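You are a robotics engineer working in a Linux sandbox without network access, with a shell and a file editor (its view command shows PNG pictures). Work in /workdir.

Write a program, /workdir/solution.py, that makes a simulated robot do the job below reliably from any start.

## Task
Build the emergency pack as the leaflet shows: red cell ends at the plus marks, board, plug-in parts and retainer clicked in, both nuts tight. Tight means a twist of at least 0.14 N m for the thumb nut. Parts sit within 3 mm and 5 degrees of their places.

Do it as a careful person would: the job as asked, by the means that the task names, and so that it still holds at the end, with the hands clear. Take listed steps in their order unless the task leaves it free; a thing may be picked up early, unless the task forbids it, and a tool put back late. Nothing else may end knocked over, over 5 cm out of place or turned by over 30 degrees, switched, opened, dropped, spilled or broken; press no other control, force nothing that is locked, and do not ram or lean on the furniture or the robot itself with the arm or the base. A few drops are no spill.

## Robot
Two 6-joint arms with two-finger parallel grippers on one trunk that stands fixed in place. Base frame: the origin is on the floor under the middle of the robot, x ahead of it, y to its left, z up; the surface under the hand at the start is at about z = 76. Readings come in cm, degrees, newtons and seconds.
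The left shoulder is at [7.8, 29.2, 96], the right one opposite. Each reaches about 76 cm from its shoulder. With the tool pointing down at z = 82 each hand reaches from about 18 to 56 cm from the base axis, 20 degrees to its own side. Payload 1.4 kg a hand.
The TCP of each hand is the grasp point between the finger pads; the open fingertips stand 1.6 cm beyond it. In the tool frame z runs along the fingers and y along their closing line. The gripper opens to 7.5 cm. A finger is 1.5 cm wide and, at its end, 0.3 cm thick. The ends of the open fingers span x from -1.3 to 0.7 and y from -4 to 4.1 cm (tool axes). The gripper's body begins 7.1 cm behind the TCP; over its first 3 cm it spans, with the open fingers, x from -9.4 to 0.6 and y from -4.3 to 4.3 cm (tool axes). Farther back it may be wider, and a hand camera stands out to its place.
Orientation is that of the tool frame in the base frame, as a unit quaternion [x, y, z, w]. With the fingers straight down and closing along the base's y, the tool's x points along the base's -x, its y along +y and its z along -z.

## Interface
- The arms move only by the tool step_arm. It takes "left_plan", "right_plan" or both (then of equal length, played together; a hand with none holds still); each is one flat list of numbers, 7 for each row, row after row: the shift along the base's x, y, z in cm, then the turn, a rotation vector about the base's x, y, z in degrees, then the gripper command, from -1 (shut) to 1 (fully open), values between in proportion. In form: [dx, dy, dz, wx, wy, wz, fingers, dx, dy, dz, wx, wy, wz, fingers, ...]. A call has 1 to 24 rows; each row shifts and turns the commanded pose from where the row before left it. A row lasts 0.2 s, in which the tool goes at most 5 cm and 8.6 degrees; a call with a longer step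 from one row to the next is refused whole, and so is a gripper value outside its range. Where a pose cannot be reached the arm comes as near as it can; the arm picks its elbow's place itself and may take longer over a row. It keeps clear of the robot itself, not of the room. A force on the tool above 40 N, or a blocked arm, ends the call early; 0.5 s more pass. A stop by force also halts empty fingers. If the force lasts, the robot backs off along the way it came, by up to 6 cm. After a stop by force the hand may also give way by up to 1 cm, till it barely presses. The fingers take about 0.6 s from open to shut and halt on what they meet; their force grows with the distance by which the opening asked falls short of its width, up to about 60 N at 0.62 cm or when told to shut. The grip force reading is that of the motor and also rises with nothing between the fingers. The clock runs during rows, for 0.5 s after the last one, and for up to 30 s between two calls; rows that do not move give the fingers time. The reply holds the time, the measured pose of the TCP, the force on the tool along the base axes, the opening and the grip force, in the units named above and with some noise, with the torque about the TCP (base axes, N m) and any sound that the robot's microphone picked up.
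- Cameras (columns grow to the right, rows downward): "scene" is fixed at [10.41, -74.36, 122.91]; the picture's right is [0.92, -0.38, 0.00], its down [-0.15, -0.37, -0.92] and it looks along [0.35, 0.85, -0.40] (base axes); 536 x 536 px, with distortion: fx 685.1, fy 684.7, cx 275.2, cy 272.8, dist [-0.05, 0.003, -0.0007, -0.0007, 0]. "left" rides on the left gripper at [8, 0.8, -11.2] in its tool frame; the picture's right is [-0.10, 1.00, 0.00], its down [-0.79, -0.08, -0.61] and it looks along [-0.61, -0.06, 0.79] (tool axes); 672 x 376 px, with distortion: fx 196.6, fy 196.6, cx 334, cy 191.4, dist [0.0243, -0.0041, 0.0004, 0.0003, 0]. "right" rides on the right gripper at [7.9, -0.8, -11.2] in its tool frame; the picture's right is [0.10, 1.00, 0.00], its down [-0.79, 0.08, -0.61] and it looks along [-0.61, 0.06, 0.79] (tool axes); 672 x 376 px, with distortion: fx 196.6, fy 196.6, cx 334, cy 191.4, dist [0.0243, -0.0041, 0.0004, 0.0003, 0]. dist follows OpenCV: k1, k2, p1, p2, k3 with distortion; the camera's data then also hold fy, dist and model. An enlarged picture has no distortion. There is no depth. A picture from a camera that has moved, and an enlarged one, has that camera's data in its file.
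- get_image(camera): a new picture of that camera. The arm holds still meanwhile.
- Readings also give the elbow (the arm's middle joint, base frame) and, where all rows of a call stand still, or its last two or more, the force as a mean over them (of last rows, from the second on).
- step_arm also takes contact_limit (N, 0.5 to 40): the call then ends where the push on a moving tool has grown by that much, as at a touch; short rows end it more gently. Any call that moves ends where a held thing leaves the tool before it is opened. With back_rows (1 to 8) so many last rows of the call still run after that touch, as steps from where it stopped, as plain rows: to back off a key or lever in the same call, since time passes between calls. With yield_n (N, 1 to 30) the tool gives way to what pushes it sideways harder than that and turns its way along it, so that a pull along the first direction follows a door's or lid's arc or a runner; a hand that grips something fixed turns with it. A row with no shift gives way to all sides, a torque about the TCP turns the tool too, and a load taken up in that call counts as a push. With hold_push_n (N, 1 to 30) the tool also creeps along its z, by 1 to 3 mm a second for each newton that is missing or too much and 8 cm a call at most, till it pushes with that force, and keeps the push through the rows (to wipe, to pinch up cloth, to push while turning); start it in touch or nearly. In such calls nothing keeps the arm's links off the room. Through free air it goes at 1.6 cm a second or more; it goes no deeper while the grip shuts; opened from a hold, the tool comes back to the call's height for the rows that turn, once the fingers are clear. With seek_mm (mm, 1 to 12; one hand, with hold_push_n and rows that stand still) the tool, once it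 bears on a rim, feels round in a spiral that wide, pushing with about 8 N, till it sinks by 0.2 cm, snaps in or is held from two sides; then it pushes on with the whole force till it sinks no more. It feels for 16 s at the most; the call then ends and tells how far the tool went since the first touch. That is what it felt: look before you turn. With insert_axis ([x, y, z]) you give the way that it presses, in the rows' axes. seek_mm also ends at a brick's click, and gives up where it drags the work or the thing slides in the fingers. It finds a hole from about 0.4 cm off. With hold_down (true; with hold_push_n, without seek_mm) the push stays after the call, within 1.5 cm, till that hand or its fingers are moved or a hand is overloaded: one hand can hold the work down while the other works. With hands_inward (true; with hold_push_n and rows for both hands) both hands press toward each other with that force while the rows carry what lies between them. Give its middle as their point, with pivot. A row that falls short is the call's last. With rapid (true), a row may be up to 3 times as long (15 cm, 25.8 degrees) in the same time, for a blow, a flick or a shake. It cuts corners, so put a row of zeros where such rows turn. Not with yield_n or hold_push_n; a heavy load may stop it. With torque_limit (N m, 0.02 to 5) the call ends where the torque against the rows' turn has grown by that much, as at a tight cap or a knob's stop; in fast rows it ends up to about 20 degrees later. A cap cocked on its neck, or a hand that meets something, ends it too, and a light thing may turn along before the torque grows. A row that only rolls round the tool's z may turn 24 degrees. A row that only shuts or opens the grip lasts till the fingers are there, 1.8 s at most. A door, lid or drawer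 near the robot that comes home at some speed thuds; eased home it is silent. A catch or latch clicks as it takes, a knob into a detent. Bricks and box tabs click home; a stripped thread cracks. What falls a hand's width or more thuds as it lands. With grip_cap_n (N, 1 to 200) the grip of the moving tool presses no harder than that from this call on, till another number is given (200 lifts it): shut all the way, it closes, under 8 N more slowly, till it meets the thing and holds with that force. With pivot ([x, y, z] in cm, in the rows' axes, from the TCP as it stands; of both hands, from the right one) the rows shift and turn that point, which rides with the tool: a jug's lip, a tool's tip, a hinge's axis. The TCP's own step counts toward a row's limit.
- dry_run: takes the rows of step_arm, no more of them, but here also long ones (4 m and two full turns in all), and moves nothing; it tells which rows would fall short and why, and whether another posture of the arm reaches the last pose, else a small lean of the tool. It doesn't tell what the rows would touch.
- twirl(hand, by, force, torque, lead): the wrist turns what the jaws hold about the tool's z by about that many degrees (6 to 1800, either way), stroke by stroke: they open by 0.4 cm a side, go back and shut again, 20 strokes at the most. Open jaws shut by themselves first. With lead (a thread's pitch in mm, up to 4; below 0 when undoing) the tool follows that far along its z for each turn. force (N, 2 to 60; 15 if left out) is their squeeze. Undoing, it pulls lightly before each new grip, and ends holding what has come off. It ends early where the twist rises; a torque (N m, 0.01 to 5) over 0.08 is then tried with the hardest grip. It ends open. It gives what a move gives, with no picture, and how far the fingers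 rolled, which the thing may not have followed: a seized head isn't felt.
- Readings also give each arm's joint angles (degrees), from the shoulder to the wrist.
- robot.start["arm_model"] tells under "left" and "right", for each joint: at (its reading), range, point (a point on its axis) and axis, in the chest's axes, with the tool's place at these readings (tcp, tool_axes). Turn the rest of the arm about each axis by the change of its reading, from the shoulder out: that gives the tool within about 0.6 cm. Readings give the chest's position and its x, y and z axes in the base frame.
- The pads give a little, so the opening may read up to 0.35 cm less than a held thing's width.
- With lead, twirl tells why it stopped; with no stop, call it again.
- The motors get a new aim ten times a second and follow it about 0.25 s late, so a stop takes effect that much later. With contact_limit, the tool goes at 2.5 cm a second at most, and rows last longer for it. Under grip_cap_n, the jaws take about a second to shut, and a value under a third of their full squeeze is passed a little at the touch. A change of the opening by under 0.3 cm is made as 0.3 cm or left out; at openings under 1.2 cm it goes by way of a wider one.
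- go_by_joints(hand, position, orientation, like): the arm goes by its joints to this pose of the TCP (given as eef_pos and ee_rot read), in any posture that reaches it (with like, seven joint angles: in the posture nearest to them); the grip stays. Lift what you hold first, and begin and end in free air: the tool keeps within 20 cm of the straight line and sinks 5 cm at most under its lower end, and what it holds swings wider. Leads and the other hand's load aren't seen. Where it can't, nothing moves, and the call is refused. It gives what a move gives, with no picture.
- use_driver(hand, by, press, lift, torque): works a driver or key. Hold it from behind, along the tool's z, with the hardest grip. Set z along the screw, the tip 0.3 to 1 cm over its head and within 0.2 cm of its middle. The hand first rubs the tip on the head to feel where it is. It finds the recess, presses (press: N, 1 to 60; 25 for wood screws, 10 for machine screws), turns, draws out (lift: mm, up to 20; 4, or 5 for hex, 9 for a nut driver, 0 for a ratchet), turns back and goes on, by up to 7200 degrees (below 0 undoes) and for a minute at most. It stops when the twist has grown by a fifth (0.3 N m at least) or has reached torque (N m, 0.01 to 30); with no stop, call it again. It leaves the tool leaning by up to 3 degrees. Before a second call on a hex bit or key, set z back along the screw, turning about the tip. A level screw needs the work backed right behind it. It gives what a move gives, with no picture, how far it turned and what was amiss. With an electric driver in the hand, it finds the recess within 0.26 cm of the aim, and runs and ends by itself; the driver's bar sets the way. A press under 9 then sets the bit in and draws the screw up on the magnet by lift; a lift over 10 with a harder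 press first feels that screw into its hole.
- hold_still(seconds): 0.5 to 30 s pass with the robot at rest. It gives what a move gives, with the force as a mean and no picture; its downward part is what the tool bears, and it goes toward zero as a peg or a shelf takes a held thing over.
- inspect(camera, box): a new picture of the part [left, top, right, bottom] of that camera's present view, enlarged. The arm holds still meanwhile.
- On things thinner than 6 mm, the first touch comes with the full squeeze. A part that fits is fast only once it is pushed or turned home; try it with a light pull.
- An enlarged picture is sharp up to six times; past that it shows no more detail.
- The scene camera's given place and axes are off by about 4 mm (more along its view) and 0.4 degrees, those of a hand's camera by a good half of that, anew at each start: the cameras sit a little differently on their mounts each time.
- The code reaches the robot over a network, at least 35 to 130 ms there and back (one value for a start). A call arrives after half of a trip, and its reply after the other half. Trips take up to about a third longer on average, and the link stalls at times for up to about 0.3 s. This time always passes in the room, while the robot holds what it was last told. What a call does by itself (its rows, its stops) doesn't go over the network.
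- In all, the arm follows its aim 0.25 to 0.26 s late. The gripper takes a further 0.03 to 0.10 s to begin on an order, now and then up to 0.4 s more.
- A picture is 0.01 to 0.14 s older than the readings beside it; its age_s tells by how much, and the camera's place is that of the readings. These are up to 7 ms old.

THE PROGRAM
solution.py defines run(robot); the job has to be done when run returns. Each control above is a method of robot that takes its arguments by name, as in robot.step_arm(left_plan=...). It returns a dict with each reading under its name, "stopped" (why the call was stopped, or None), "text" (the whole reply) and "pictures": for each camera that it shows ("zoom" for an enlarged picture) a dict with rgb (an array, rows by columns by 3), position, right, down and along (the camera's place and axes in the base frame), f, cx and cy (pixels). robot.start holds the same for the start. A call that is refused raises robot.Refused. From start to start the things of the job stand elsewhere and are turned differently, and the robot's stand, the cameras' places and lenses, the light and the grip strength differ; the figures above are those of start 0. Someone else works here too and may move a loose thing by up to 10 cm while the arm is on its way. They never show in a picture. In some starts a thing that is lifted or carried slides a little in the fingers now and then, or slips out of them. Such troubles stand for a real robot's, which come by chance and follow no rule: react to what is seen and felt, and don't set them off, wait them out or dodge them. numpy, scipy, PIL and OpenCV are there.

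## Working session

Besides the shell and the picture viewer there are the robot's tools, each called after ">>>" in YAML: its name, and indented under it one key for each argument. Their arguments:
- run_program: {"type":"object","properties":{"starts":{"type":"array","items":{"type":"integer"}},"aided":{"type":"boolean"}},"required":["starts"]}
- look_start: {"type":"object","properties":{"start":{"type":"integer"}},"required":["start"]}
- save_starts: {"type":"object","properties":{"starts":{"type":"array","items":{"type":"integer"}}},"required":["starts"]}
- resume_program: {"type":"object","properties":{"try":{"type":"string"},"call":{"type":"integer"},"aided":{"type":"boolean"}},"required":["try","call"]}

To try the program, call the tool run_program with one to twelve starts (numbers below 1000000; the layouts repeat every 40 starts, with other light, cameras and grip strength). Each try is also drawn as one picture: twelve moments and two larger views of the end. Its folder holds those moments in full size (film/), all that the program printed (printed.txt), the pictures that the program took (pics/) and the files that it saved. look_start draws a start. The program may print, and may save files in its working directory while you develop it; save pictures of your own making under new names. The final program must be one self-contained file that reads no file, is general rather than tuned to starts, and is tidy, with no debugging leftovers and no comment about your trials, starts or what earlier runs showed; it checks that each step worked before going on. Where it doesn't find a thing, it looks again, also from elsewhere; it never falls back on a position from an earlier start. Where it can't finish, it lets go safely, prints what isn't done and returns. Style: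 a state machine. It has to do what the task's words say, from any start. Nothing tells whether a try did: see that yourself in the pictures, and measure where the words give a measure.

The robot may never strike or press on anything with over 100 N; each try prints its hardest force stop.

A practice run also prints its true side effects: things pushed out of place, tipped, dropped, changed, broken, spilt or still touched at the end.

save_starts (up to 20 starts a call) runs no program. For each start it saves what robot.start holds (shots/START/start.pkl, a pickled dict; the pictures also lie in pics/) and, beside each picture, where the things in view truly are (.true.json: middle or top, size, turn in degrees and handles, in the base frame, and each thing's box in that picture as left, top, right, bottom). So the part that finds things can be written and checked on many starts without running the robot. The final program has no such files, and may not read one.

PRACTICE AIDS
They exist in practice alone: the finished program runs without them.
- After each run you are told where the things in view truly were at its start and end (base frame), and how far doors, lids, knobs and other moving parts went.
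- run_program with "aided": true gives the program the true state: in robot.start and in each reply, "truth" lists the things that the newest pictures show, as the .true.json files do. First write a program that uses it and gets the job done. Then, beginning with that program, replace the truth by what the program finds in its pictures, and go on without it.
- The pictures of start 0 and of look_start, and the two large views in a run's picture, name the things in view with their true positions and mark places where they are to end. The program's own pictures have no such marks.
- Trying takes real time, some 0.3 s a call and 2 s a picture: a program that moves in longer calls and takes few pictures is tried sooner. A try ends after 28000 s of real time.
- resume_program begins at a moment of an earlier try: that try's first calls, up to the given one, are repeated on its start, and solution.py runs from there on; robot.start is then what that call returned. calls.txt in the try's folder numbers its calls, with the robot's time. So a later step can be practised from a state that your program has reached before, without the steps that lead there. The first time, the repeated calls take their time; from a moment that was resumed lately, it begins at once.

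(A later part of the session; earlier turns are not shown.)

View /workdir/tmp/m.jpg

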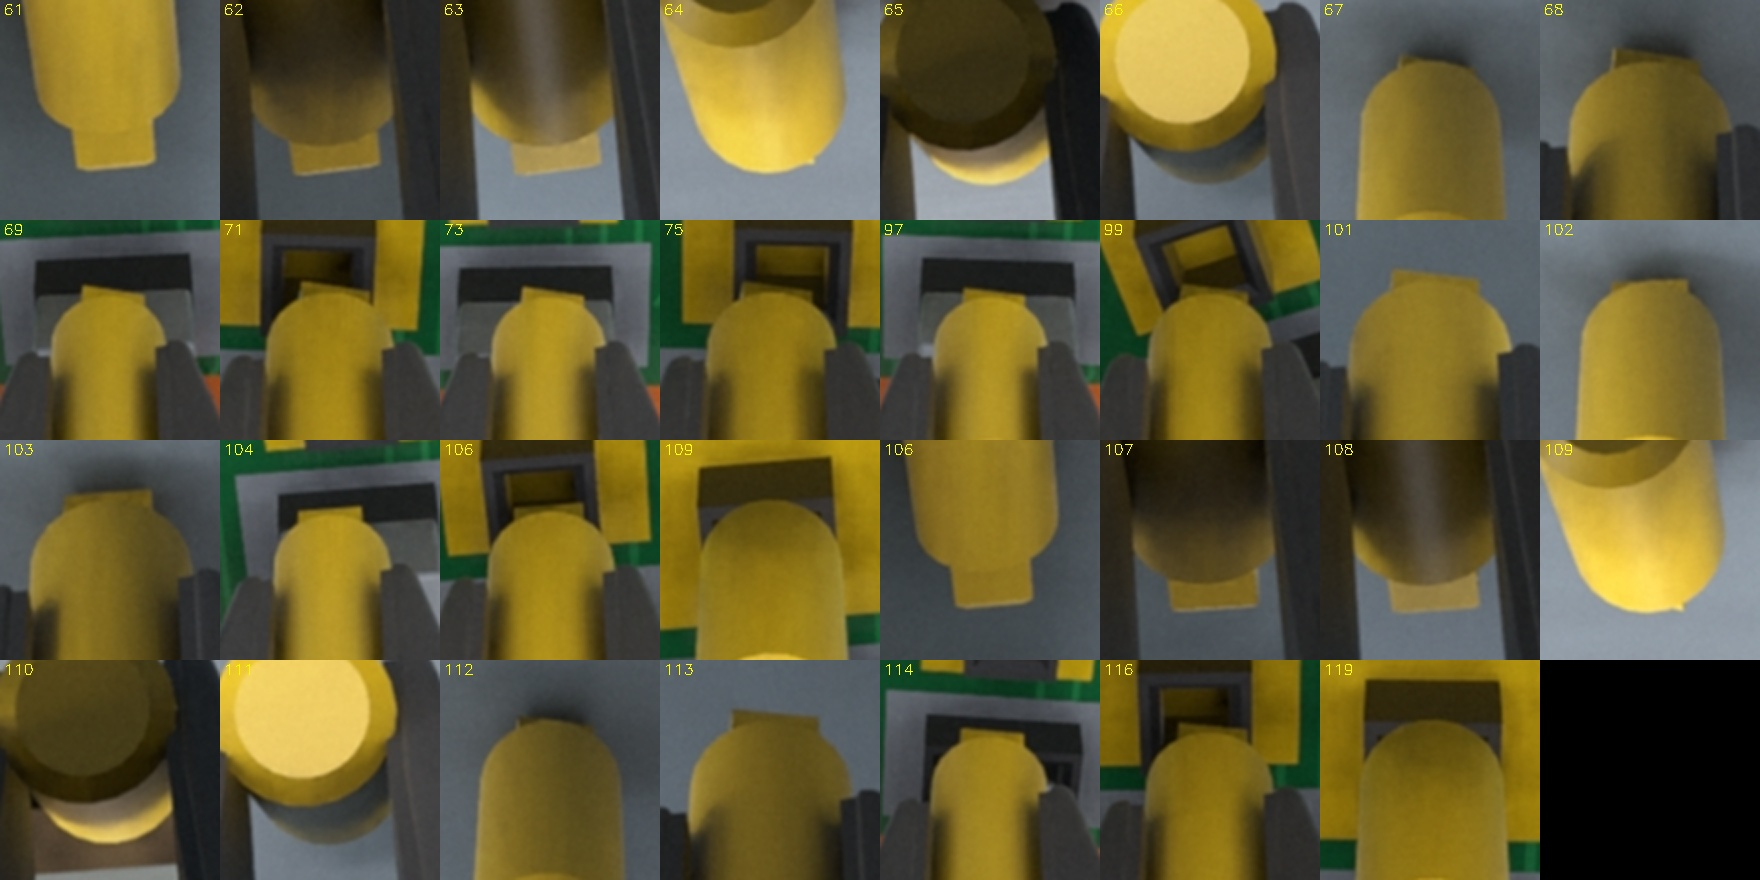

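```bash
cd /workdir && wc -l src/*.py && cat src/e_arm.py
```

```text
   171 src/a_geometry.py
   149 src/b_shapes.py
   130 src/c_models.py
   262 src/d_vision.py
   217 src/e_arm.py
   198 src/f_parts.py
   232 src/g_planning.py
   115 src/h_calibration.py
   284 src/i_colours.py
   166 src/j_bench.py
   200 src/k_robot.py
   215 src/l_handling.py
   267 src/m_job.py
  2606 total


# -------------------------------------------------------------------- arms

class Trouble(Exception):
    """A step did not work out."""


class OutOfSight(Trouble):
    """No hand's camera can be brought to show a place."""


PLAY = np.array([0.1, 0.0, 0.0, 0.0, 0.08, 0.0])
FULL_OPENING = 7.5
SEATED = 0.35                # a part that is no higher than this above its seat has found it


class Kinematics:
    """What lies between an arm's readings and its true pose."""

    # Six each: the joints' offsets, their sag under load, the camera's seat, and the arm's (shift, tilt, reach).
    USUAL = np.array([0, 0, 0, 0, 0, 0, 0, 0.03, 0.08, 0.7, 0.3, 0, 0, 0, 0, 0, 0, 0, 0, 0, 0, 0, -0.4, 0.3])
    SPREAD = np.array([1, 1.5, 1.5, 2.5, 2.5, 4, 1e-3, 0.06, 0.12, 0.35, 0.7, 1e-3,
                       0.02, 0.04, 0.08, 0.2, 0.2, 0.2, 0.5, 0.4, 0.3, 0.4, 0.6, 0.25])

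    def __init__(self, side):
        self.side, self.seat, self.errors = side, camera_mount(side), self.USUAL.copy()

    @property
    def mount(self):
        return nudge(self.seat, self.errors[12:18])

    def outward(self, q):
        return rz(SIDE[self.side] * q[0])[:, 0]

    def base(self, q):
        """How the whole arm is displaced in a posture."""
        at = pose(arm_base(self.side))
        return nudge(at, np.append(self.errors[18:23], 0)) @ shifted(inv(at), self.errors[23] * self.outward(q))

    def drift(self, q, play):
        return self.errors[:6] + self.errors[6:12] * gravity_torques(self.side, q) - play

    def tool(self, q, play):
        return self.base(q) @ forward(self.side, q + self.drift(q, play))

    def reading(self, T, play):
        """The joint readings at which the tool truly has pose T."""
        q = inverse(self.side, shifted(T, 0.1 * (arm_base(self.side) - T[:3, 3])))
        for _ in range(3):
            q = inverse(self.side, inv(self.base(q)) @ T) - self.drift(q, play)
        return q


class Arm:
    """One arm with its hand and camera. Poses given to it and by it are true ones."""

    def __init__(self, robot, side):
        self.robot, self.side = robot, side
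        self.kinematics = Kinematics(side)
        self.q, self.play = None, np.zeros(6)
        self.clicks = 0          # how many it has heard
        self.note(robot.start)
        self.grip = self.opening
        self.load = None         # the thing in the hand
        self.load_width = 0.0
        self.steadying = False   # whether it holds the work down
        self.table_colour = None
        lens = robot.start["pictures"][side]
        self.focus, self.image_centre = float(lens["f"]), np.array([lens["cx"], lens["cy"]], float)
        self.image_size = np.array(lens["rgb"].shape[1::-1], float)

    def note(self, reply):
        self.read = pose(reply[self.side + "_eef_pos"], Rotation.from_quat(reply[self.side + "_ee_rot"]).as_matrix())
        q, coarse = inverse(self.side, self.read), np.delete(reply[self.side + "_joint angles"], 2)
        q = q if np.abs(q - coarse).max() < 1 else coarse
        if self.q is not None:
            self.play = np.clip(self.play + q - self.q, -PLAY, PLAY)
        self.q = q
        self.opening = reply[self.side + "_opening"]
        self.force = np.array(reply.get(self.side + "_mean force", reply[self.side + "_force"]))
        self.clicks += any(sound in reply.get("text", "") for sound in ("heard: snap", "heard: click"))
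        return reply

    def call(self, control, **arguments):
        try:
            return getattr(self.robot, control)(**arguments)
        except self.robot.Refused as refusal:
            raise Trouble(f"the robot refused: {refusal}") from refusal

    @property
    def pose(self):
        return self.kinematics.tool(self.q, self.play)

    @property
    def camera(self):
        return self.pose @ self.kinematics.mount

    @property
    def command(self):
        return float(np.clip(2 * self.grip / FULL_OPENING - 1, -1, 1))

    def reading_for(self, T):
        q = self.kinematics.reading(T, self.play)
        if np.isnan(q).any():
            raise Trouble("a pose lies out of reach")
        change = q - self.q
        return q + np.where(np.abs(change) > 0.3 * PLAY, np.sign(change) * PLAY - self.play, 0)

    def rows(self, rows, **options):
        """Play rows of shift and turn with the present grip, till they end or are stopped."""
        for first in range(0, len(rows), 24):
            plan = [float(v) for row in rows[first:first + 24] for v in (*row, self.command)]
            reply = self.note(self.call("step_arm", **{self.side + "_plan": plan}, **options))
            if reply["stopped"]:
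                raise Trouble(f"the {self.side} arm was {reply['stopped']}")

    def way(self, angles, step=4.0, turn=8.0):
        """The poses, at most `step` and `turn` apart, on the way through these joint readings."""
        poses, q = [self.read], self.q
        for goal in angles:
            probes = [forward(self.side, q + (goal - q) * f) for f in np.linspace(0, 1, 9)]
            lengths = np.linalg.norm([gap(a, b) for a, b in zip(probes, probes[1:])], axis=2)
            count = max(1, math.ceil(8 * (lengths / [step, turn]).max()))
            poses += [forward(self.side, q + (goal - q) * k / count) for k in range(1, count + 1)]
            q = goal
        return poses

    def can_follow(self, poses):
        """Whether the robot expects to get through these poses."""
        poses = [poses[k] for k in np.linspace(0, len(poses) - 1, min(len(poses), 25)).round().astype(int)]
        plan = [float(v) for a, b in zip(poses, poses[1:]) for v in (*np.concatenate(gap(a, b)), self.command)]
        try:
            reply = self.robot.dry_run(**{self.side + "_plan": plan})
        except self.robot.Refused:
            return False
        return not any("fall short" in key for key in reply)

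    def follow(self, poses, **options):
        self.rows([np.concatenate(gap(a, b)) for a, b in zip(poses, poses[1:])], **options)

    def line(self, T, step=1.5, turn=6.0, **options):
        """Go straight to a pose."""
        shift, twist = gap(self.read, forward(self.side, self.reading_for(T)))
        count = max(1, math.ceil(np.linalg.norm(shift) / step), math.ceil(np.linalg.norm(twist) / turn))
        self.rows([np.append(shift, twist) / count] * count, **options)

    def shift(self, by):
        self.rows([np.append(by, np.zeros(3))])

    def settle(self, T, within=0.05, tries=5):
        """Go straight to a pose and take up what the soft joints leave over."""
        for _ in range(tries):
            shift, twist = gap(self.pose, T)
            if np.linalg.norm(shift) > 0.4 or np.linalg.norm(twist) > 8 * within:
                self.line(T)
            elif np.linalg.norm(shift * [1, 1, 0.3]) > within:
                self.shift(0.6 * shift)

    def descend(self, T, step=0.25, force=4.0):
        """Go down to a pose step by step; tells whether something stopped the hand with this force."""
        free, lag, push = self.force[2], 0.0, 0.0
        while self.pose[2, 3] > T[2, 3] + 0.06 and not (lag > 0.2 and push > force or lag > 4):
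            left = T[:3, 3] - self.pose[:3, 3]
            move = np.append(0.5 * left[:2] * (push < 3), max(left[2], -step))
            self.shift(move)
            lag += self.pose[2, 3] - T[2, 3] + left[2] - move[2]
            push = self.force[2] - free
        stopped = lag > 0.2 and push > force or lag > 4
        give = max(lag, 0.2) / max(push, 4)
        for _ in range(4):
            if self.force[2] - free > 3 and lag > 0.15:
                self.shift(Z * give * (self.force[2] - free - 1))
        return stopped

    def push(self, z, entry, most):
        """Push down for the tool to get to height z, gently while above `entry`; it ends at a click."""
        free, clicks = self.force[2], self.clicks
        for _ in range(50):
            left, force = self.pose[2, 3] - z, self.force[2] - free
            if self.clicks > clicks or force > np.interp(left, [SEATED, entry], [most, min(most, 8)]) or left < -0.7:
                break
            self.shift(-Z * (0.25 if force > 12 else 0.15))
        return self.force[2] - free

    def ease(self, force):
        """Take back a push of this force."""
        free = self.force[2] - force
        for _ in range(8):
            if self.force[2] - free > 2.5:
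                self.shift(Z * (self.force[2] - free) / 25)

    def fingers(self, opening, **options):
        self.grip = opening
        self.rows([np.zeros(6)], **options)

    def rest(self, seconds=0.5):
        return self.note(self.call("hold_still", seconds=seconds))

    def picture(self, box):
        """An enlarged picture of a part of the hand camera's view."""
        reply = self.call("inspect", camera=self.side, box=[int(round(v)) for v in box])
        view = View(reply["pictures"]["zoom"], self.camera)
        view.posture, view.table, view.own_screens = (self.side, self.q, self.play), self.table_colour, 2
        tool = inv(self.kinematics.mount)
        view.screens = [(fingers_shape(self.opening), tool, 0.08), (GRIPPER_BODY, tool, 0.2)]
        return view

    def look(self, points, margin=0.5, most=6.0):
        """A picture, enlarged as far as it still shows these points."""
        seen = apply(inv(self.camera), np.reshape(points, (-1, 3)))
        depth = np.maximum(seen[:, 2:], 3.0)
        pixels, pad = seen[:, :2] / depth * self.focus + self.image_centre, margin / depth * self.focus
        low, high = np.clip([(pixels - pad).min(0), (pixels + pad).max(0)], 0, self.image_size)
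        size = self.image_size * np.clip(((high - low) / self.image_size).max(), 1 / most, 1)
        corner = np.clip((low + high - size) / 2, 0, self.image_size - size)
        return self.picture([*corner, *(corner + size)])
```

```bash
cd /workdir && cat src/l_handling.py
```

```text
# ---------------------------------------------------------------- handling

SPARE = 0.22
PINCH = np.array([0.085, 0.0, 1.35])
SHOWN = 0.52                 # the share of a thing's edges that has to show
CLICKING = ("board", "retainer", *PLUGS)

# How high above its seat a part begins to enter, and from how high the seat shows under it.
ENTRY = {"board": 0.8, "cell": 0.8, "retainer": 0.6, "cover": 1.35, "nut": 1.05, **dict.fromkeys(PLUGS, 0.7)}
OVERVIEW = {"cover": 4.7, "nut": 3.6}
CELL_DROP = 0.25             # a cell is let go this far above its seat, to keep the fingers off the sockets


class BadGrip(Trouble):
    """The held thing has to be put down and taken anew."""


class Fitter(Worker):
    """Picks things up, puts them down and fits them."""

    def hover(self, arm, tool, least=3.0):
        """Go above a tool pose, clear of what stands round it; tells whether there was a way."""
        ground = self.bench.ground()
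        height = max(least, 0.6 - ground.above(ground.near, apply(tool, hand_points(arm))))
        return self.travel(arm, arm.kinematics.tool(raised_reading(arm, tool, height), arm.play))

    def rise(self, arm, height):
        arm.follow(arm.way([raised_reading(arm, arm.pose, height)], 1.0))

    def measure(self, arm, view, thing, shift, turn):
        """Correct the pose of a thing on the bench from a picture."""
        self.bench.screen(view, apply(thing.pose, thing.kind.hull), self.bench.family(thing))
        if arm.load is not None:
            view.screens.append((arm.load.kind.shape, inv(arm.kinematics.mount) @ arm.load.in_hand, 0.06))
        fit = find_shape(self.bench.assembly(thing), thing.pose, view, self.bench.spread(thing, shift, turn), 2 * shift)
        if fit.support < SHOWN:
            thing.lose()
            raise Trouble(f"the {thing.name} is not where it was")
        thing.move(fit.pose)

    def measure_load(self, arm, view, doubt=0.04, slide=0.3):
        """Find from a picture how the held thing sits in the hand, where it may have slid downward."""
        thing, tool = arm.load, view.camera @ inv(arm.kinematics.mount)
        shape, pinch = self.bench.assembly(thing), apply(tool, PINCH)
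        self.bench.screen(view, apply(tool @ thing.gripped, thing.kind.hull), [])

        def fit_near(pitch, doubt, slide, reach):
            T = tool @ pose(PINCH, ry(pitch)) @ pose(-PINCH) @ thing.gripped
            spread = spread_about(T, pinch, [doubt, 0.04, 0.04], [1.0, 5.0, 1.5], tool[:3, :3])
            spread[:3, :3] += slide ** 2 * np.outer(T[2, :3], T[2, :3])
            spread[5, 5] += 16 * (thing.kind.name == "button")
            return find_shape(shape, T, view, spread, reach)

        fit = fit_near(0, doubt, slide, 0.4)
        if fit.support < SHOWN + 0.08:
            wide = max((fit_near(pitch, 0.2, 0.8, 1.2) for pitch in (0, -12, 12, -25, 25)), key=lambda f: f.support)
            if wide.support > max(fit.support, SHOWN) + 0.1:
                fit, thing.gripped = wide, inv(tool) @ wide.pose
        if fit.support < SHOWN:
            raise BadGrip(f"the {thing.name} does not show in the hand")
        thing.in_hand = inv(tool) @ fit.pose

    def load_points(self, arm):
        return apply(arm.pose @ arm.load.in_hand, arm.load.kind.hull)

    def check_load(self, arm, beside=np.empty((0, 3)), margin=0.8):
        """Look at the held thing and at some points beside it, and make sure that it has not slid; gives the view."""
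        thing = arm.load
        arm.rest()
        view, before = arm.look(np.vstack([self.load_points(arm), beside]), margin), thing.in_hand
        self.measure_load(arm, view)
        slide = np.linalg.norm(apply(thing.in_hand, thing.kind.centre) - apply(before, thing.kind.centre))
        if slide > 0.45 or thing.kind.turn_between(before, thing.in_hand) > 8:
            raise Trouble(f"the {thing.name} has slid in the hand")
        return view

    def pick(self, arm, thing, grasp, width):
        """Take a thing by a grasp; tells whether there was a way to it."""
        kind = thing.kind
        arm.grip = min(width + 2.0, FULL_OPENING)
        if not self.hover(arm, kind.squared(thing.pose) @ grasp):
            return False
        arm.rest()
        before = thing.middle
        self.measure(arm, arm.look(apply(thing.pose, kind.hull), 1.0), thing, 0.3, 3.0)
        if np.linalg.norm(thing.middle - before) > 0.7:
            raise Trouble(f"the {thing.name} has been moved")
        tool = kind.squared(thing.pose) @ grasp
        arm.grip = min(width + 2 * SPARE + 0.1, FULL_OPENING)
        ground = self.bench.ground()
        clear = 0.4 - ground.above(ground.near, apply(tool, place_fingers(width, SPARE)))
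        arm.settle(shifted(tool, max(clear, 0.8) * Z))
        if arm.descend(tool, 0.5):
            if arm.pose[2, 3] > tool[2, 3] + 0.3:
                self.bench.lose_near(thing.middle, 2.0)
                raise Trouble(f"the fingers meet something beside the {thing.name}")
            arm.shift(0.15 * Z)
        arm.fingers(0.0)
        if not -0.4 < arm.opening - width < 0.2:
            arm.fingers(min(max(arm.opening, width) + 0.7, FULL_OPENING))
            thing.lose()
            raise Trouble(f"the fingers did not close on the {thing.name}")
        thing.seen = kind.squared(thing.pose) if kind.name == "cell" else thing.pose
        off = inv(arm.pose) @ kind.squared(thing.pose) @ grasp
        snapped = pose(apply(off, PINCH) * [1, 0, 1], ry(rotvec(off)[1])) @ pose(-PINCH)
        thing.in_hand = thing.gripped = snapped @ inv(off) @ inv(arm.pose) @ thing.pose
        arm.load, arm.load_width = thing, arm.opening
        self.measure_load(arm, arm.look(self.load_points(arm), 0.8), 0.15, 0.04)
        thing.gripped = thing.in_hand
        self.rise(arm, 3.0)
        return True

    def let_go(self, arm):
        thing = arm.load
        thing.seen, thing.in_hand, arm.load = arm.pose @ thing.in_hand, None, None
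        arm.fingers(min(arm.opening + 0.7, FULL_OPENING))

    def set_down(self, arm, place):
        """Put the held thing on the table below the hand."""
        thing, shown = arm.load, True
        try:
            self.check_load(arm)
        except BadGrip:
            shown = False
        tool = place @ inv(thing.in_hand)
        arm.settle(shifted(tool, (0.6 if shown else 1.8) * Z), 0.1)
        arm.descend(shifted(tool, -0.6 * Z))
        if shown and arm.pose[2, 3] > tool[2, 3] + 0.45:
            self.bench.lose_near(place[:3, 3], thing.kind.radius + 10)
            raise Trouble(f"something lies under the {thing.name}")
        self.let_go(arm)
        thing.seen = self.bench.flattened(thing.kind, thing.seen)[1]
        if not shown:
            thing.lose()
        self.rise(arm, 3.0)

    def reach_seat(self, arm, aim):
        """Go where the held part and its seat both show; tells whether there was a way."""
        thing = arm.load
        asides = [0.0] if thing.name != "cover" else sorted((-7.0, 7.0), key=lambda y: abs(apply(aim, y * Y)[0] - 33))
        return any(self.hover(arm, aim @ pose(y * Y) @ inv(thing.in_hand), OVERVIEW.get(thing.kind.name, 3.0))
                   for y in asides)

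    def line_up(self, arm, aim, height, shift):
        """Look at the held part and its host, and bring the part above its aim, which is given from its seat."""
        thing = arm.load
        view = self.check_load(arm, apply(thing.home, thing.kind.hull * [1, 1, 0]), 1.5)
        self.measure(arm, view, thing.host, shift, 3 * shift)
        tool = thing.home @ aim @ inv(thing.in_hand)
        if np.linalg.norm(gap(arm.pose, tool)[0][:2]) > 0.4:
            arm.line(shifted(tool, max(arm.pose[2, 3] - tool[2, 3], height) * Z))
        arm.settle(shifted(tool, height * Z), 0.04)

    def enter(self, arm, aim):
        """Put the held part into its seat; tells how high above it it stopped."""
        thing, name = arm.load, arm.load.kind.name
        if name in OVERVIEW:
            self.line_up(arm, aim, ENTRY[name] + 0.35, 0.3)
        else:
            self.line_up(arm, aim, ENTRY[name] + 0.6, 0.3)
            self.line_up(arm, aim, ENTRY[name] + 0.25, 0.1)
        tool = thing.home @ aim @ inv(thing.in_hand)
        if name in CLICKING:
            arm.ease(arm.push(tool[2, 3], ENTRY[name], 26.0))
        else:
            arm.descend(shifted(tool, (CELL_DROP - 0.1 if name == "cell" else -0.3) * Z), 0.15)
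        return arm.pose[2, 3] - tool[2, 3]

    def touch(self, arm, host, spot, most_lean):
        """Bring the shut fingertips just above a spot on a thing; gives the tool's height at the touch, or None."""
        point = apply(host.pose, spot)
        outward = rz(heading(point - arm_base(arm.side)))
        tools = np.array([pose(point, outward @ ry(-lean) @ tool_down(yaw)) @ pose(-PINCH - 0.25 * Z)
                          for yaw, lean in grid(range(0, 360, 15), range(0, most_lean + 1, 10))])
        costs = grip_costs([arm], self.bench.ground(), pose(0.6 * Z) @ tools, np.zeros(len(tools)))[0]
        arm.grip = SHUT
        for k in np.argsort(costs)[:12:3]:
            if costs[k] < NEVER and self.hover(arm, tools[k]):
                arm.rest()
                self.measure(arm, arm.look(point + circle(0, 0, 1, 0, 4), 3.0), host, 0.3, 1.0)
                tool = shifted(tools[k], apply(host.pose, spot) - point)
                arm.settle(shifted(tool, 0.8 * Z))
                return tool[2, 3]
        return None

    def press(self, thing):
        """Press a part that stands in its seat with the shut fingertips; gives the arm that did it."""
        corners = thing.kind.corners
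        top = apply(thing.seat, corners[corners[:, 2] > corners[:, 2].max() - 0.05].mean(0))
        for arm in sorted(self.arms, key=lambda arm: np.linalg.norm(thing.middle - arm_base(arm.side))):
            z = self.touch(arm, thing.host, top, 20)
            if z is not None:
                arm.ease(arm.push(z, 0.9, 32.0))
                self.rise(arm, 3.0)
                return arm
        raise Trouble(f"no hand can press the {thing.name}")

    def steady(self, arm, nut):
        """Hold the cover down at the end away from a nut."""
        z = self.touch(arm, self.bench.case, [-9.4 * np.sign(nut.seat[0, 3]), 0, 3.9], 50)
        if z is None or arm.push(z, 0.9, 10.0) < 5:
            raise Trouble("no hand can hold the pack down")
        arm.steadying = True

    def find_in_seat(self, arm, thing):
        """Look at a part that should be in its seat; gives its pose, or None if it doesn't show there."""
        arm.rest()
        view = arm.look(apply(thing.pose, thing.kind.hull), 1.5)
        self.measure(arm, view, thing.host, 0.2, 1.0)
        self.bench.screen(view, apply(thing.pose, thing.kind.hull), [thing])
        spread = spread_about(thing.pose, thing.middle, [0.06, 0.06, 0.4], [2.0, 2.0, 2.0])
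        fit = find_shape(thing.kind.shape, thing.pose, view, spread, 0.5)
        return fit.pose if fit.support > SHOWN else None
```

```bash
cd /workdir && cat src/m_job.py
```

```text
# ------------------------------------------------------------ state machine

class State(enum.Enum):
    SURVEY = enum.auto()         # look the table over
    CALIBRATE = enum.auto()      # find the arms' errors
    LOCATE = enum.auto()         # find the things whose places are not known
    CHOOSE = enum.auto()         # decide what to move next, and how
    PICK = enum.auto()
    CARRY = enum.auto()
    SET_DOWN = enum.auto()       # on the table: out of the way, or for another grip
    STEADY = enum.auto()         # the other hand holds the pack down for a nut
    INSERT = enum.auto()
    PRESS = enum.auto()          # a part that stands in its seat but has not clicked
    SCREW = enum.auto()
    CHECK = enum.auto()          # look at the part just fitted
    RECOVER = enum.auto()        # get the hands out of a step that failed
    FINISH = enum.auto()


LEAFLET_STEPS = [["board"], ["selector", "fuse"], ["mains", "lamp", "button"], ["cell 1"], ["cell 2"], ["cell 3"],
                 ["retainer"], ["cover"], ["nut 1"], ["nut 2"]]
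SEARCH_ORDER = ["cover", "case", "board", "block", "rest", "cell 1", "cell 2", "cell 3", "nut 1", "nut 2", "selector",
                "button", "mains", "fuse", "retainer", "lamp"]
GOAL_LEAN = {"nut": 2.0, "cover": 30.0, "cell": 30.0}

# Shifts and turns with which a part is tried, one after the other, when it meets the rim of its seat.
FEELERS = [(0, 0, 0), (0, 0, 0), (0.15, 0, 0), (-0.15, 0, 0), (0, 0.15, 0), (0, -0.15, 0), (0, 0, 0.15), (0, 0, -0.15)]
MOST_TROUBLES, MOST_MOVES = 40, 90


class Job:
    """The state machine: each state is a method, which gives the next state."""

    def __init__(self, robot):
        self.worker = Fitter(robot)
        self.bench = self.worker.bench
        self.state = State.SURVEY
        self.views = []              # pictures of the table as it is now
        self.searches = 0            # rounds of the present search
        self.thing = self.plan = self.arm = self.place = None
        self.regrip = False          # whether the held thing has to be put down
        self.failed_grips = []       # tool poses at which a pick went wrong
        self.attempts = 0            # at the present seat
        self.troubles, self.moves = [], 0

    def step(self):
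        try:
            self.state = getattr(self, self.state.name.lower())()
        except Trouble as trouble:
            self.troubles.append(str(trouble))
            self.regrip = self.regrip or isinstance(trouble, BadGrip)
            self.state = State.RECOVER if len(self.troubles) < MOST_TROUBLES else State.FINISH

    def survey(self):
        for arm in self.worker.arms:
            self.worker.seat_camera(arm)
        for scatter in (0, 1, 1):
            self.views += self.worker.survey(scatter)
            if self.worker.find_marks(self.views) and self.bench.map_out(top_view(self.views, TABLE_Z)):
                return State.CALIBRATE
        self.troubles.append("the case, the cover or the leaflet was not found")
        return State.FINISH

    def calibrate(self):
        shown, calibration = {}, self.worker.calibration
        for arm in reversed(self.worker.arms):
            shown.update(self.worker.calibrate(arm))
        for view in dict.fromkeys([view for view, _ in calibration.sightings] + self.views):
            self.worker.sight_marks(view)
        for view in self.views:
            view.camera = calibration.camera(view.posture)
        self.bench.leaflet_doubt = 0.7
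        if not self.bench.map_out(top_view(self.views, TABLE_Z)):
            self.views = []
            return State.SURVEY
        for name in MARKS:
            if not shown.get(name):
                self.bench.things[name].lose()
        self.worker.calibrated = True
        return State.LOCATE

    def locate(self):
        """One round of the search: near where a thing was, else all over the table, at last also on other things."""
        lost = sorted(self.bench.lost(), key=lambda thing: SEARCH_ORDER.index(thing.name))
        if not lost or self.searches == 4:
            for thing in lost:
                thing.missing = True
            self.views, self.searches = [], 0
            return State.CHOOSE
        self.searches += 1
        if self.searches > 1:
            self.views = self.views[-30:] + self.worker.survey(1.0)
        tops = top_views(self.views) if self.views else None
        for thing in lost:
            if thing.pose is None and thing.last is not None and self.searches < 4:
                self.worker.search_near(thing, self.searches > 1)
            if thing.pose is None and tops:
                self.worker.search(thing, tops, self.searches > 2)
        return State.LOCATE

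    def choose(self):
        if self.bench.lost():
            return State.LOCATE
        steps = [[self.bench.things[name] for name in step] for step in LEAFLET_STEPS]
        step = next((step for step in steps if not all(thing.fitted for thing in step)), None)
        self.moves += 1
        if step is None or self.moves > MOST_MOVES or self.bench.case.missing:
            return State.FINISH
        self.arm = next((arm for arm in self.worker.arms if arm.load is not None), None)
        if self.bench.case.in_hand is None:
            self.bench.case.seen = self.bench.flattened(self.bench.case.kind, self.bench.case.seen)[1]
        for self.plan in self.plans([thing for thing in step if not thing.fitted]):
            self.thing = self.plan.thing
            if self.arm is None and self.untried(self.plan.picks()):
                return State.PICK
            if self.arm is not None and self.arm.load is self.thing and self.plan.destinations(self.arm):
                return State.CARRY
        raise Trouble(f"there is no way to go on with the {step[0].name}")

    def plans(self, parts):
        """Plans for the next move, the most useful first."""
        bench, case = self.bench, self.bench.case
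        loose = [thing for thing in bench.placed() if thing.host is not None and not thing.fitted]
        site = case.pose
        if case.in_hand is not None or work_cost(case.pose[None], 0.5)[0] >= NEVER:
            site = find_workplace(case, bench.ground(bench.family(case) + loose), loose)
            if site is None:
                raise Trouble("there is no room for the case within reach")
            parts = [case]
        in_the_way = [thing for thing in loose if distance_from_case(site[None], thing)[0] < CASE_ROOM]
        if parts == [case] and in_the_way:
            parts = []
            yield from (self.plan_for(thing, None, site) for thing in in_the_way if self.arm is None)
        for part in parts:
            if self.arm is None:
                self.swap_twins(part, loose, site)
            if not part.missing and (self.arm is None or self.arm.load is part and not self.regrip):
                yield self.plan_for(part, part, site)
        if self.arm is not None:
            yield self.plan_for(self.arm.load, None, site)
            return
        for thing in bench.neighbours([part for part in parts or in_the_way if not part.missing], loose):
            yield self.plan_for(thing, None, site)

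    def plan_for(self, thing, part, site):
        """A plan to bring a thing where this part belongs, or with no part out of the way of the case's site."""
        bench, arms = self.bench, self.worker.arms
        reserved = None if thing is bench.case else apply(site, rectangle(-15.5, 15.5, -4.4, 4.4, 0))
        plan = Plan(thing, bench.assembly(thing), arms, bench.ground(bench.family(thing), reserved))
        if part is bench.case:
            plan.aim_at([site], 45.0, arms)
        elif part is not None:
            name, leftmost = part.kind.name, part.home[1, 3] > site[1, 3]
            plan.aim_at([pose(CELL_DROP * (name == "cell") * Z) @ part.home @ turn for turn in part.kind.turns],
                        GOAL_LEAN.get(name, 20.0), [arms[not leftmost]] if name == "nut" else arms)
        return plan

    def swap_twins(self, part, loose, site):
        """Of the loose things of a part's kind, let the handiest one stand for it."""
        twins = [thing for thing in loose if thing.kind is part.kind]
        if twins and twins != [part]:
            twin = min(twins, key=lambda twin: min(
                (cost for cost, *_ in self.untried(self.plan_for(twin, part, site).picks())), default=NEVER))
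            part.seen, twin.seen = twin.seen, part.seen
            part.missing, twin.missing = twin.missing, part.missing

    def untried(self, picks):
        """The best few of some picks that are unlike each other and unlike those that failed."""
        chosen = []
        for pick in picks[:400]:
            earlier = self.failed_grips + [(arm, tool) for _, arm, tool, _ in chosen]
            if len(chosen) < 5 and not any(arm is pick[1] and alike(tool, pick[2], 0.8, 9) for arm, tool in earlier):
                chosen.append(pick)
        return chosen

    def pick(self):
        for _, self.arm, tool, width in self.untried(self.plan.picks()):
            self.failed_grips.append((self.arm, tool))
            if self.worker.pick(self.arm, self.thing, inv(self.thing.kind.squared(self.thing.pose)) @ tool, width):
                self.failed_grips, self.attempts = [], 0
                return State.CARRY
        raise Trouble(f"no arm gets to the {self.thing.name}")

    def carry(self):
        arm, thing = self.arm, self.thing
        for _, place, final in self.plan.destinations(arm)[:12]:
            if final and thing.host is not None:
                if thing.kind.name == "nut" and not self.worker.other(arm).steadying:
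                    return State.STEADY
                if self.worker.reach_seat(arm, place):
                    self.place = pose(rotation=(inv(thing.home) @ place)[:3, :3])
                    return State.INSERT
            elif self.worker.hover(arm, place @ inv(thing.in_hand), 2.0):
                self.place = place
                return State.SET_DOWN
        raise BadGrip(f"there is no way to take the {thing.name} on")

    def set_down(self):
        self.worker.set_down(self.arm, self.place)
        self.regrip = False
        return State.CHOOSE

    def steady(self):
        self.worker.steady(self.worker.other(self.arm), self.thing)
        return State.CARRY

    def insert(self):
        arm, thing = self.arm, self.thing
        if self.attempts == len(FEELERS):
            raise BadGrip(f"the {thing.name} does not go in")
        x, y, turn = FEELERS[self.attempts]
        self.attempts, clicks = self.attempts + 1, arm.clicks
        left = self.worker.enter(arm, pose([x, y, 0], rz(math.degrees(turn / thing.kind.reach))) @ self.place)
        thing.fast = arm.clicks > clicks and thing.kind.name in CLICKING
        if thing.kind.name == "nut":
            return State.SCREW
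        if left > SEATED and not thing.fast:
            self.worker.rise(arm, OVERVIEW.get(thing.kind.name, 3.0) - left)
            return State.CARRY
        self.worker.let_go(arm)
        thing.seat, thing.fitted = thing.seat @ self.place, True
        self.attempts = 0
        self.worker.rise(arm, 3.0)
        return State.CHECK

    def check(self):
        thing = self.thing
        T = self.worker.find_in_seat(self.arm, thing)
        if thing.fast:
            return State.CHOOSE
        off = NEVER if T is None else np.linalg.norm(apply(T, thing.kind.centre) - thing.middle)
        if off > SEATED or thing.kind.turn_between(T, thing.pose) > 4.5:
            thing.unfit()
            raise Trouble(f"the {thing.name} is not in its seat")
        return State.PRESS if thing.kind.name in CLICKING and self.attempts < 2 else State.CHOOSE

    def press(self):
        self.attempts, clicks = self.attempts + 1, [arm.clicks for arm in self.worker.arms]
        self.arm = self.worker.press(self.thing)
        self.thing.fast = clicks != [arm.clicks for arm in self.worker.arms]
        return State.CHECK

    def screw(self):
        raise NotImplementedError

    def recover(self):
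        for arm in self.worker.arms:
            arm.rest()
            if arm.load is not None and arm.opening < arm.load_width - 0.4:
                arm.load.lose(arm.pose[:3, 3])
                arm.load, self.regrip = None, False
            arm.steadying = False
            if arm.pose[2, 3] < TABLE_Z + 10:
                self.worker.rise(arm, 4.0)
        return State.CHOOSE if self.worker.calibrated else State.SURVEY

    def finish(self):
        for arm in self.worker.arms:
            self.worker.park(arm)


def run(robot):
    job = Job(robot)
    while job.state is not None:
        job.step()
```

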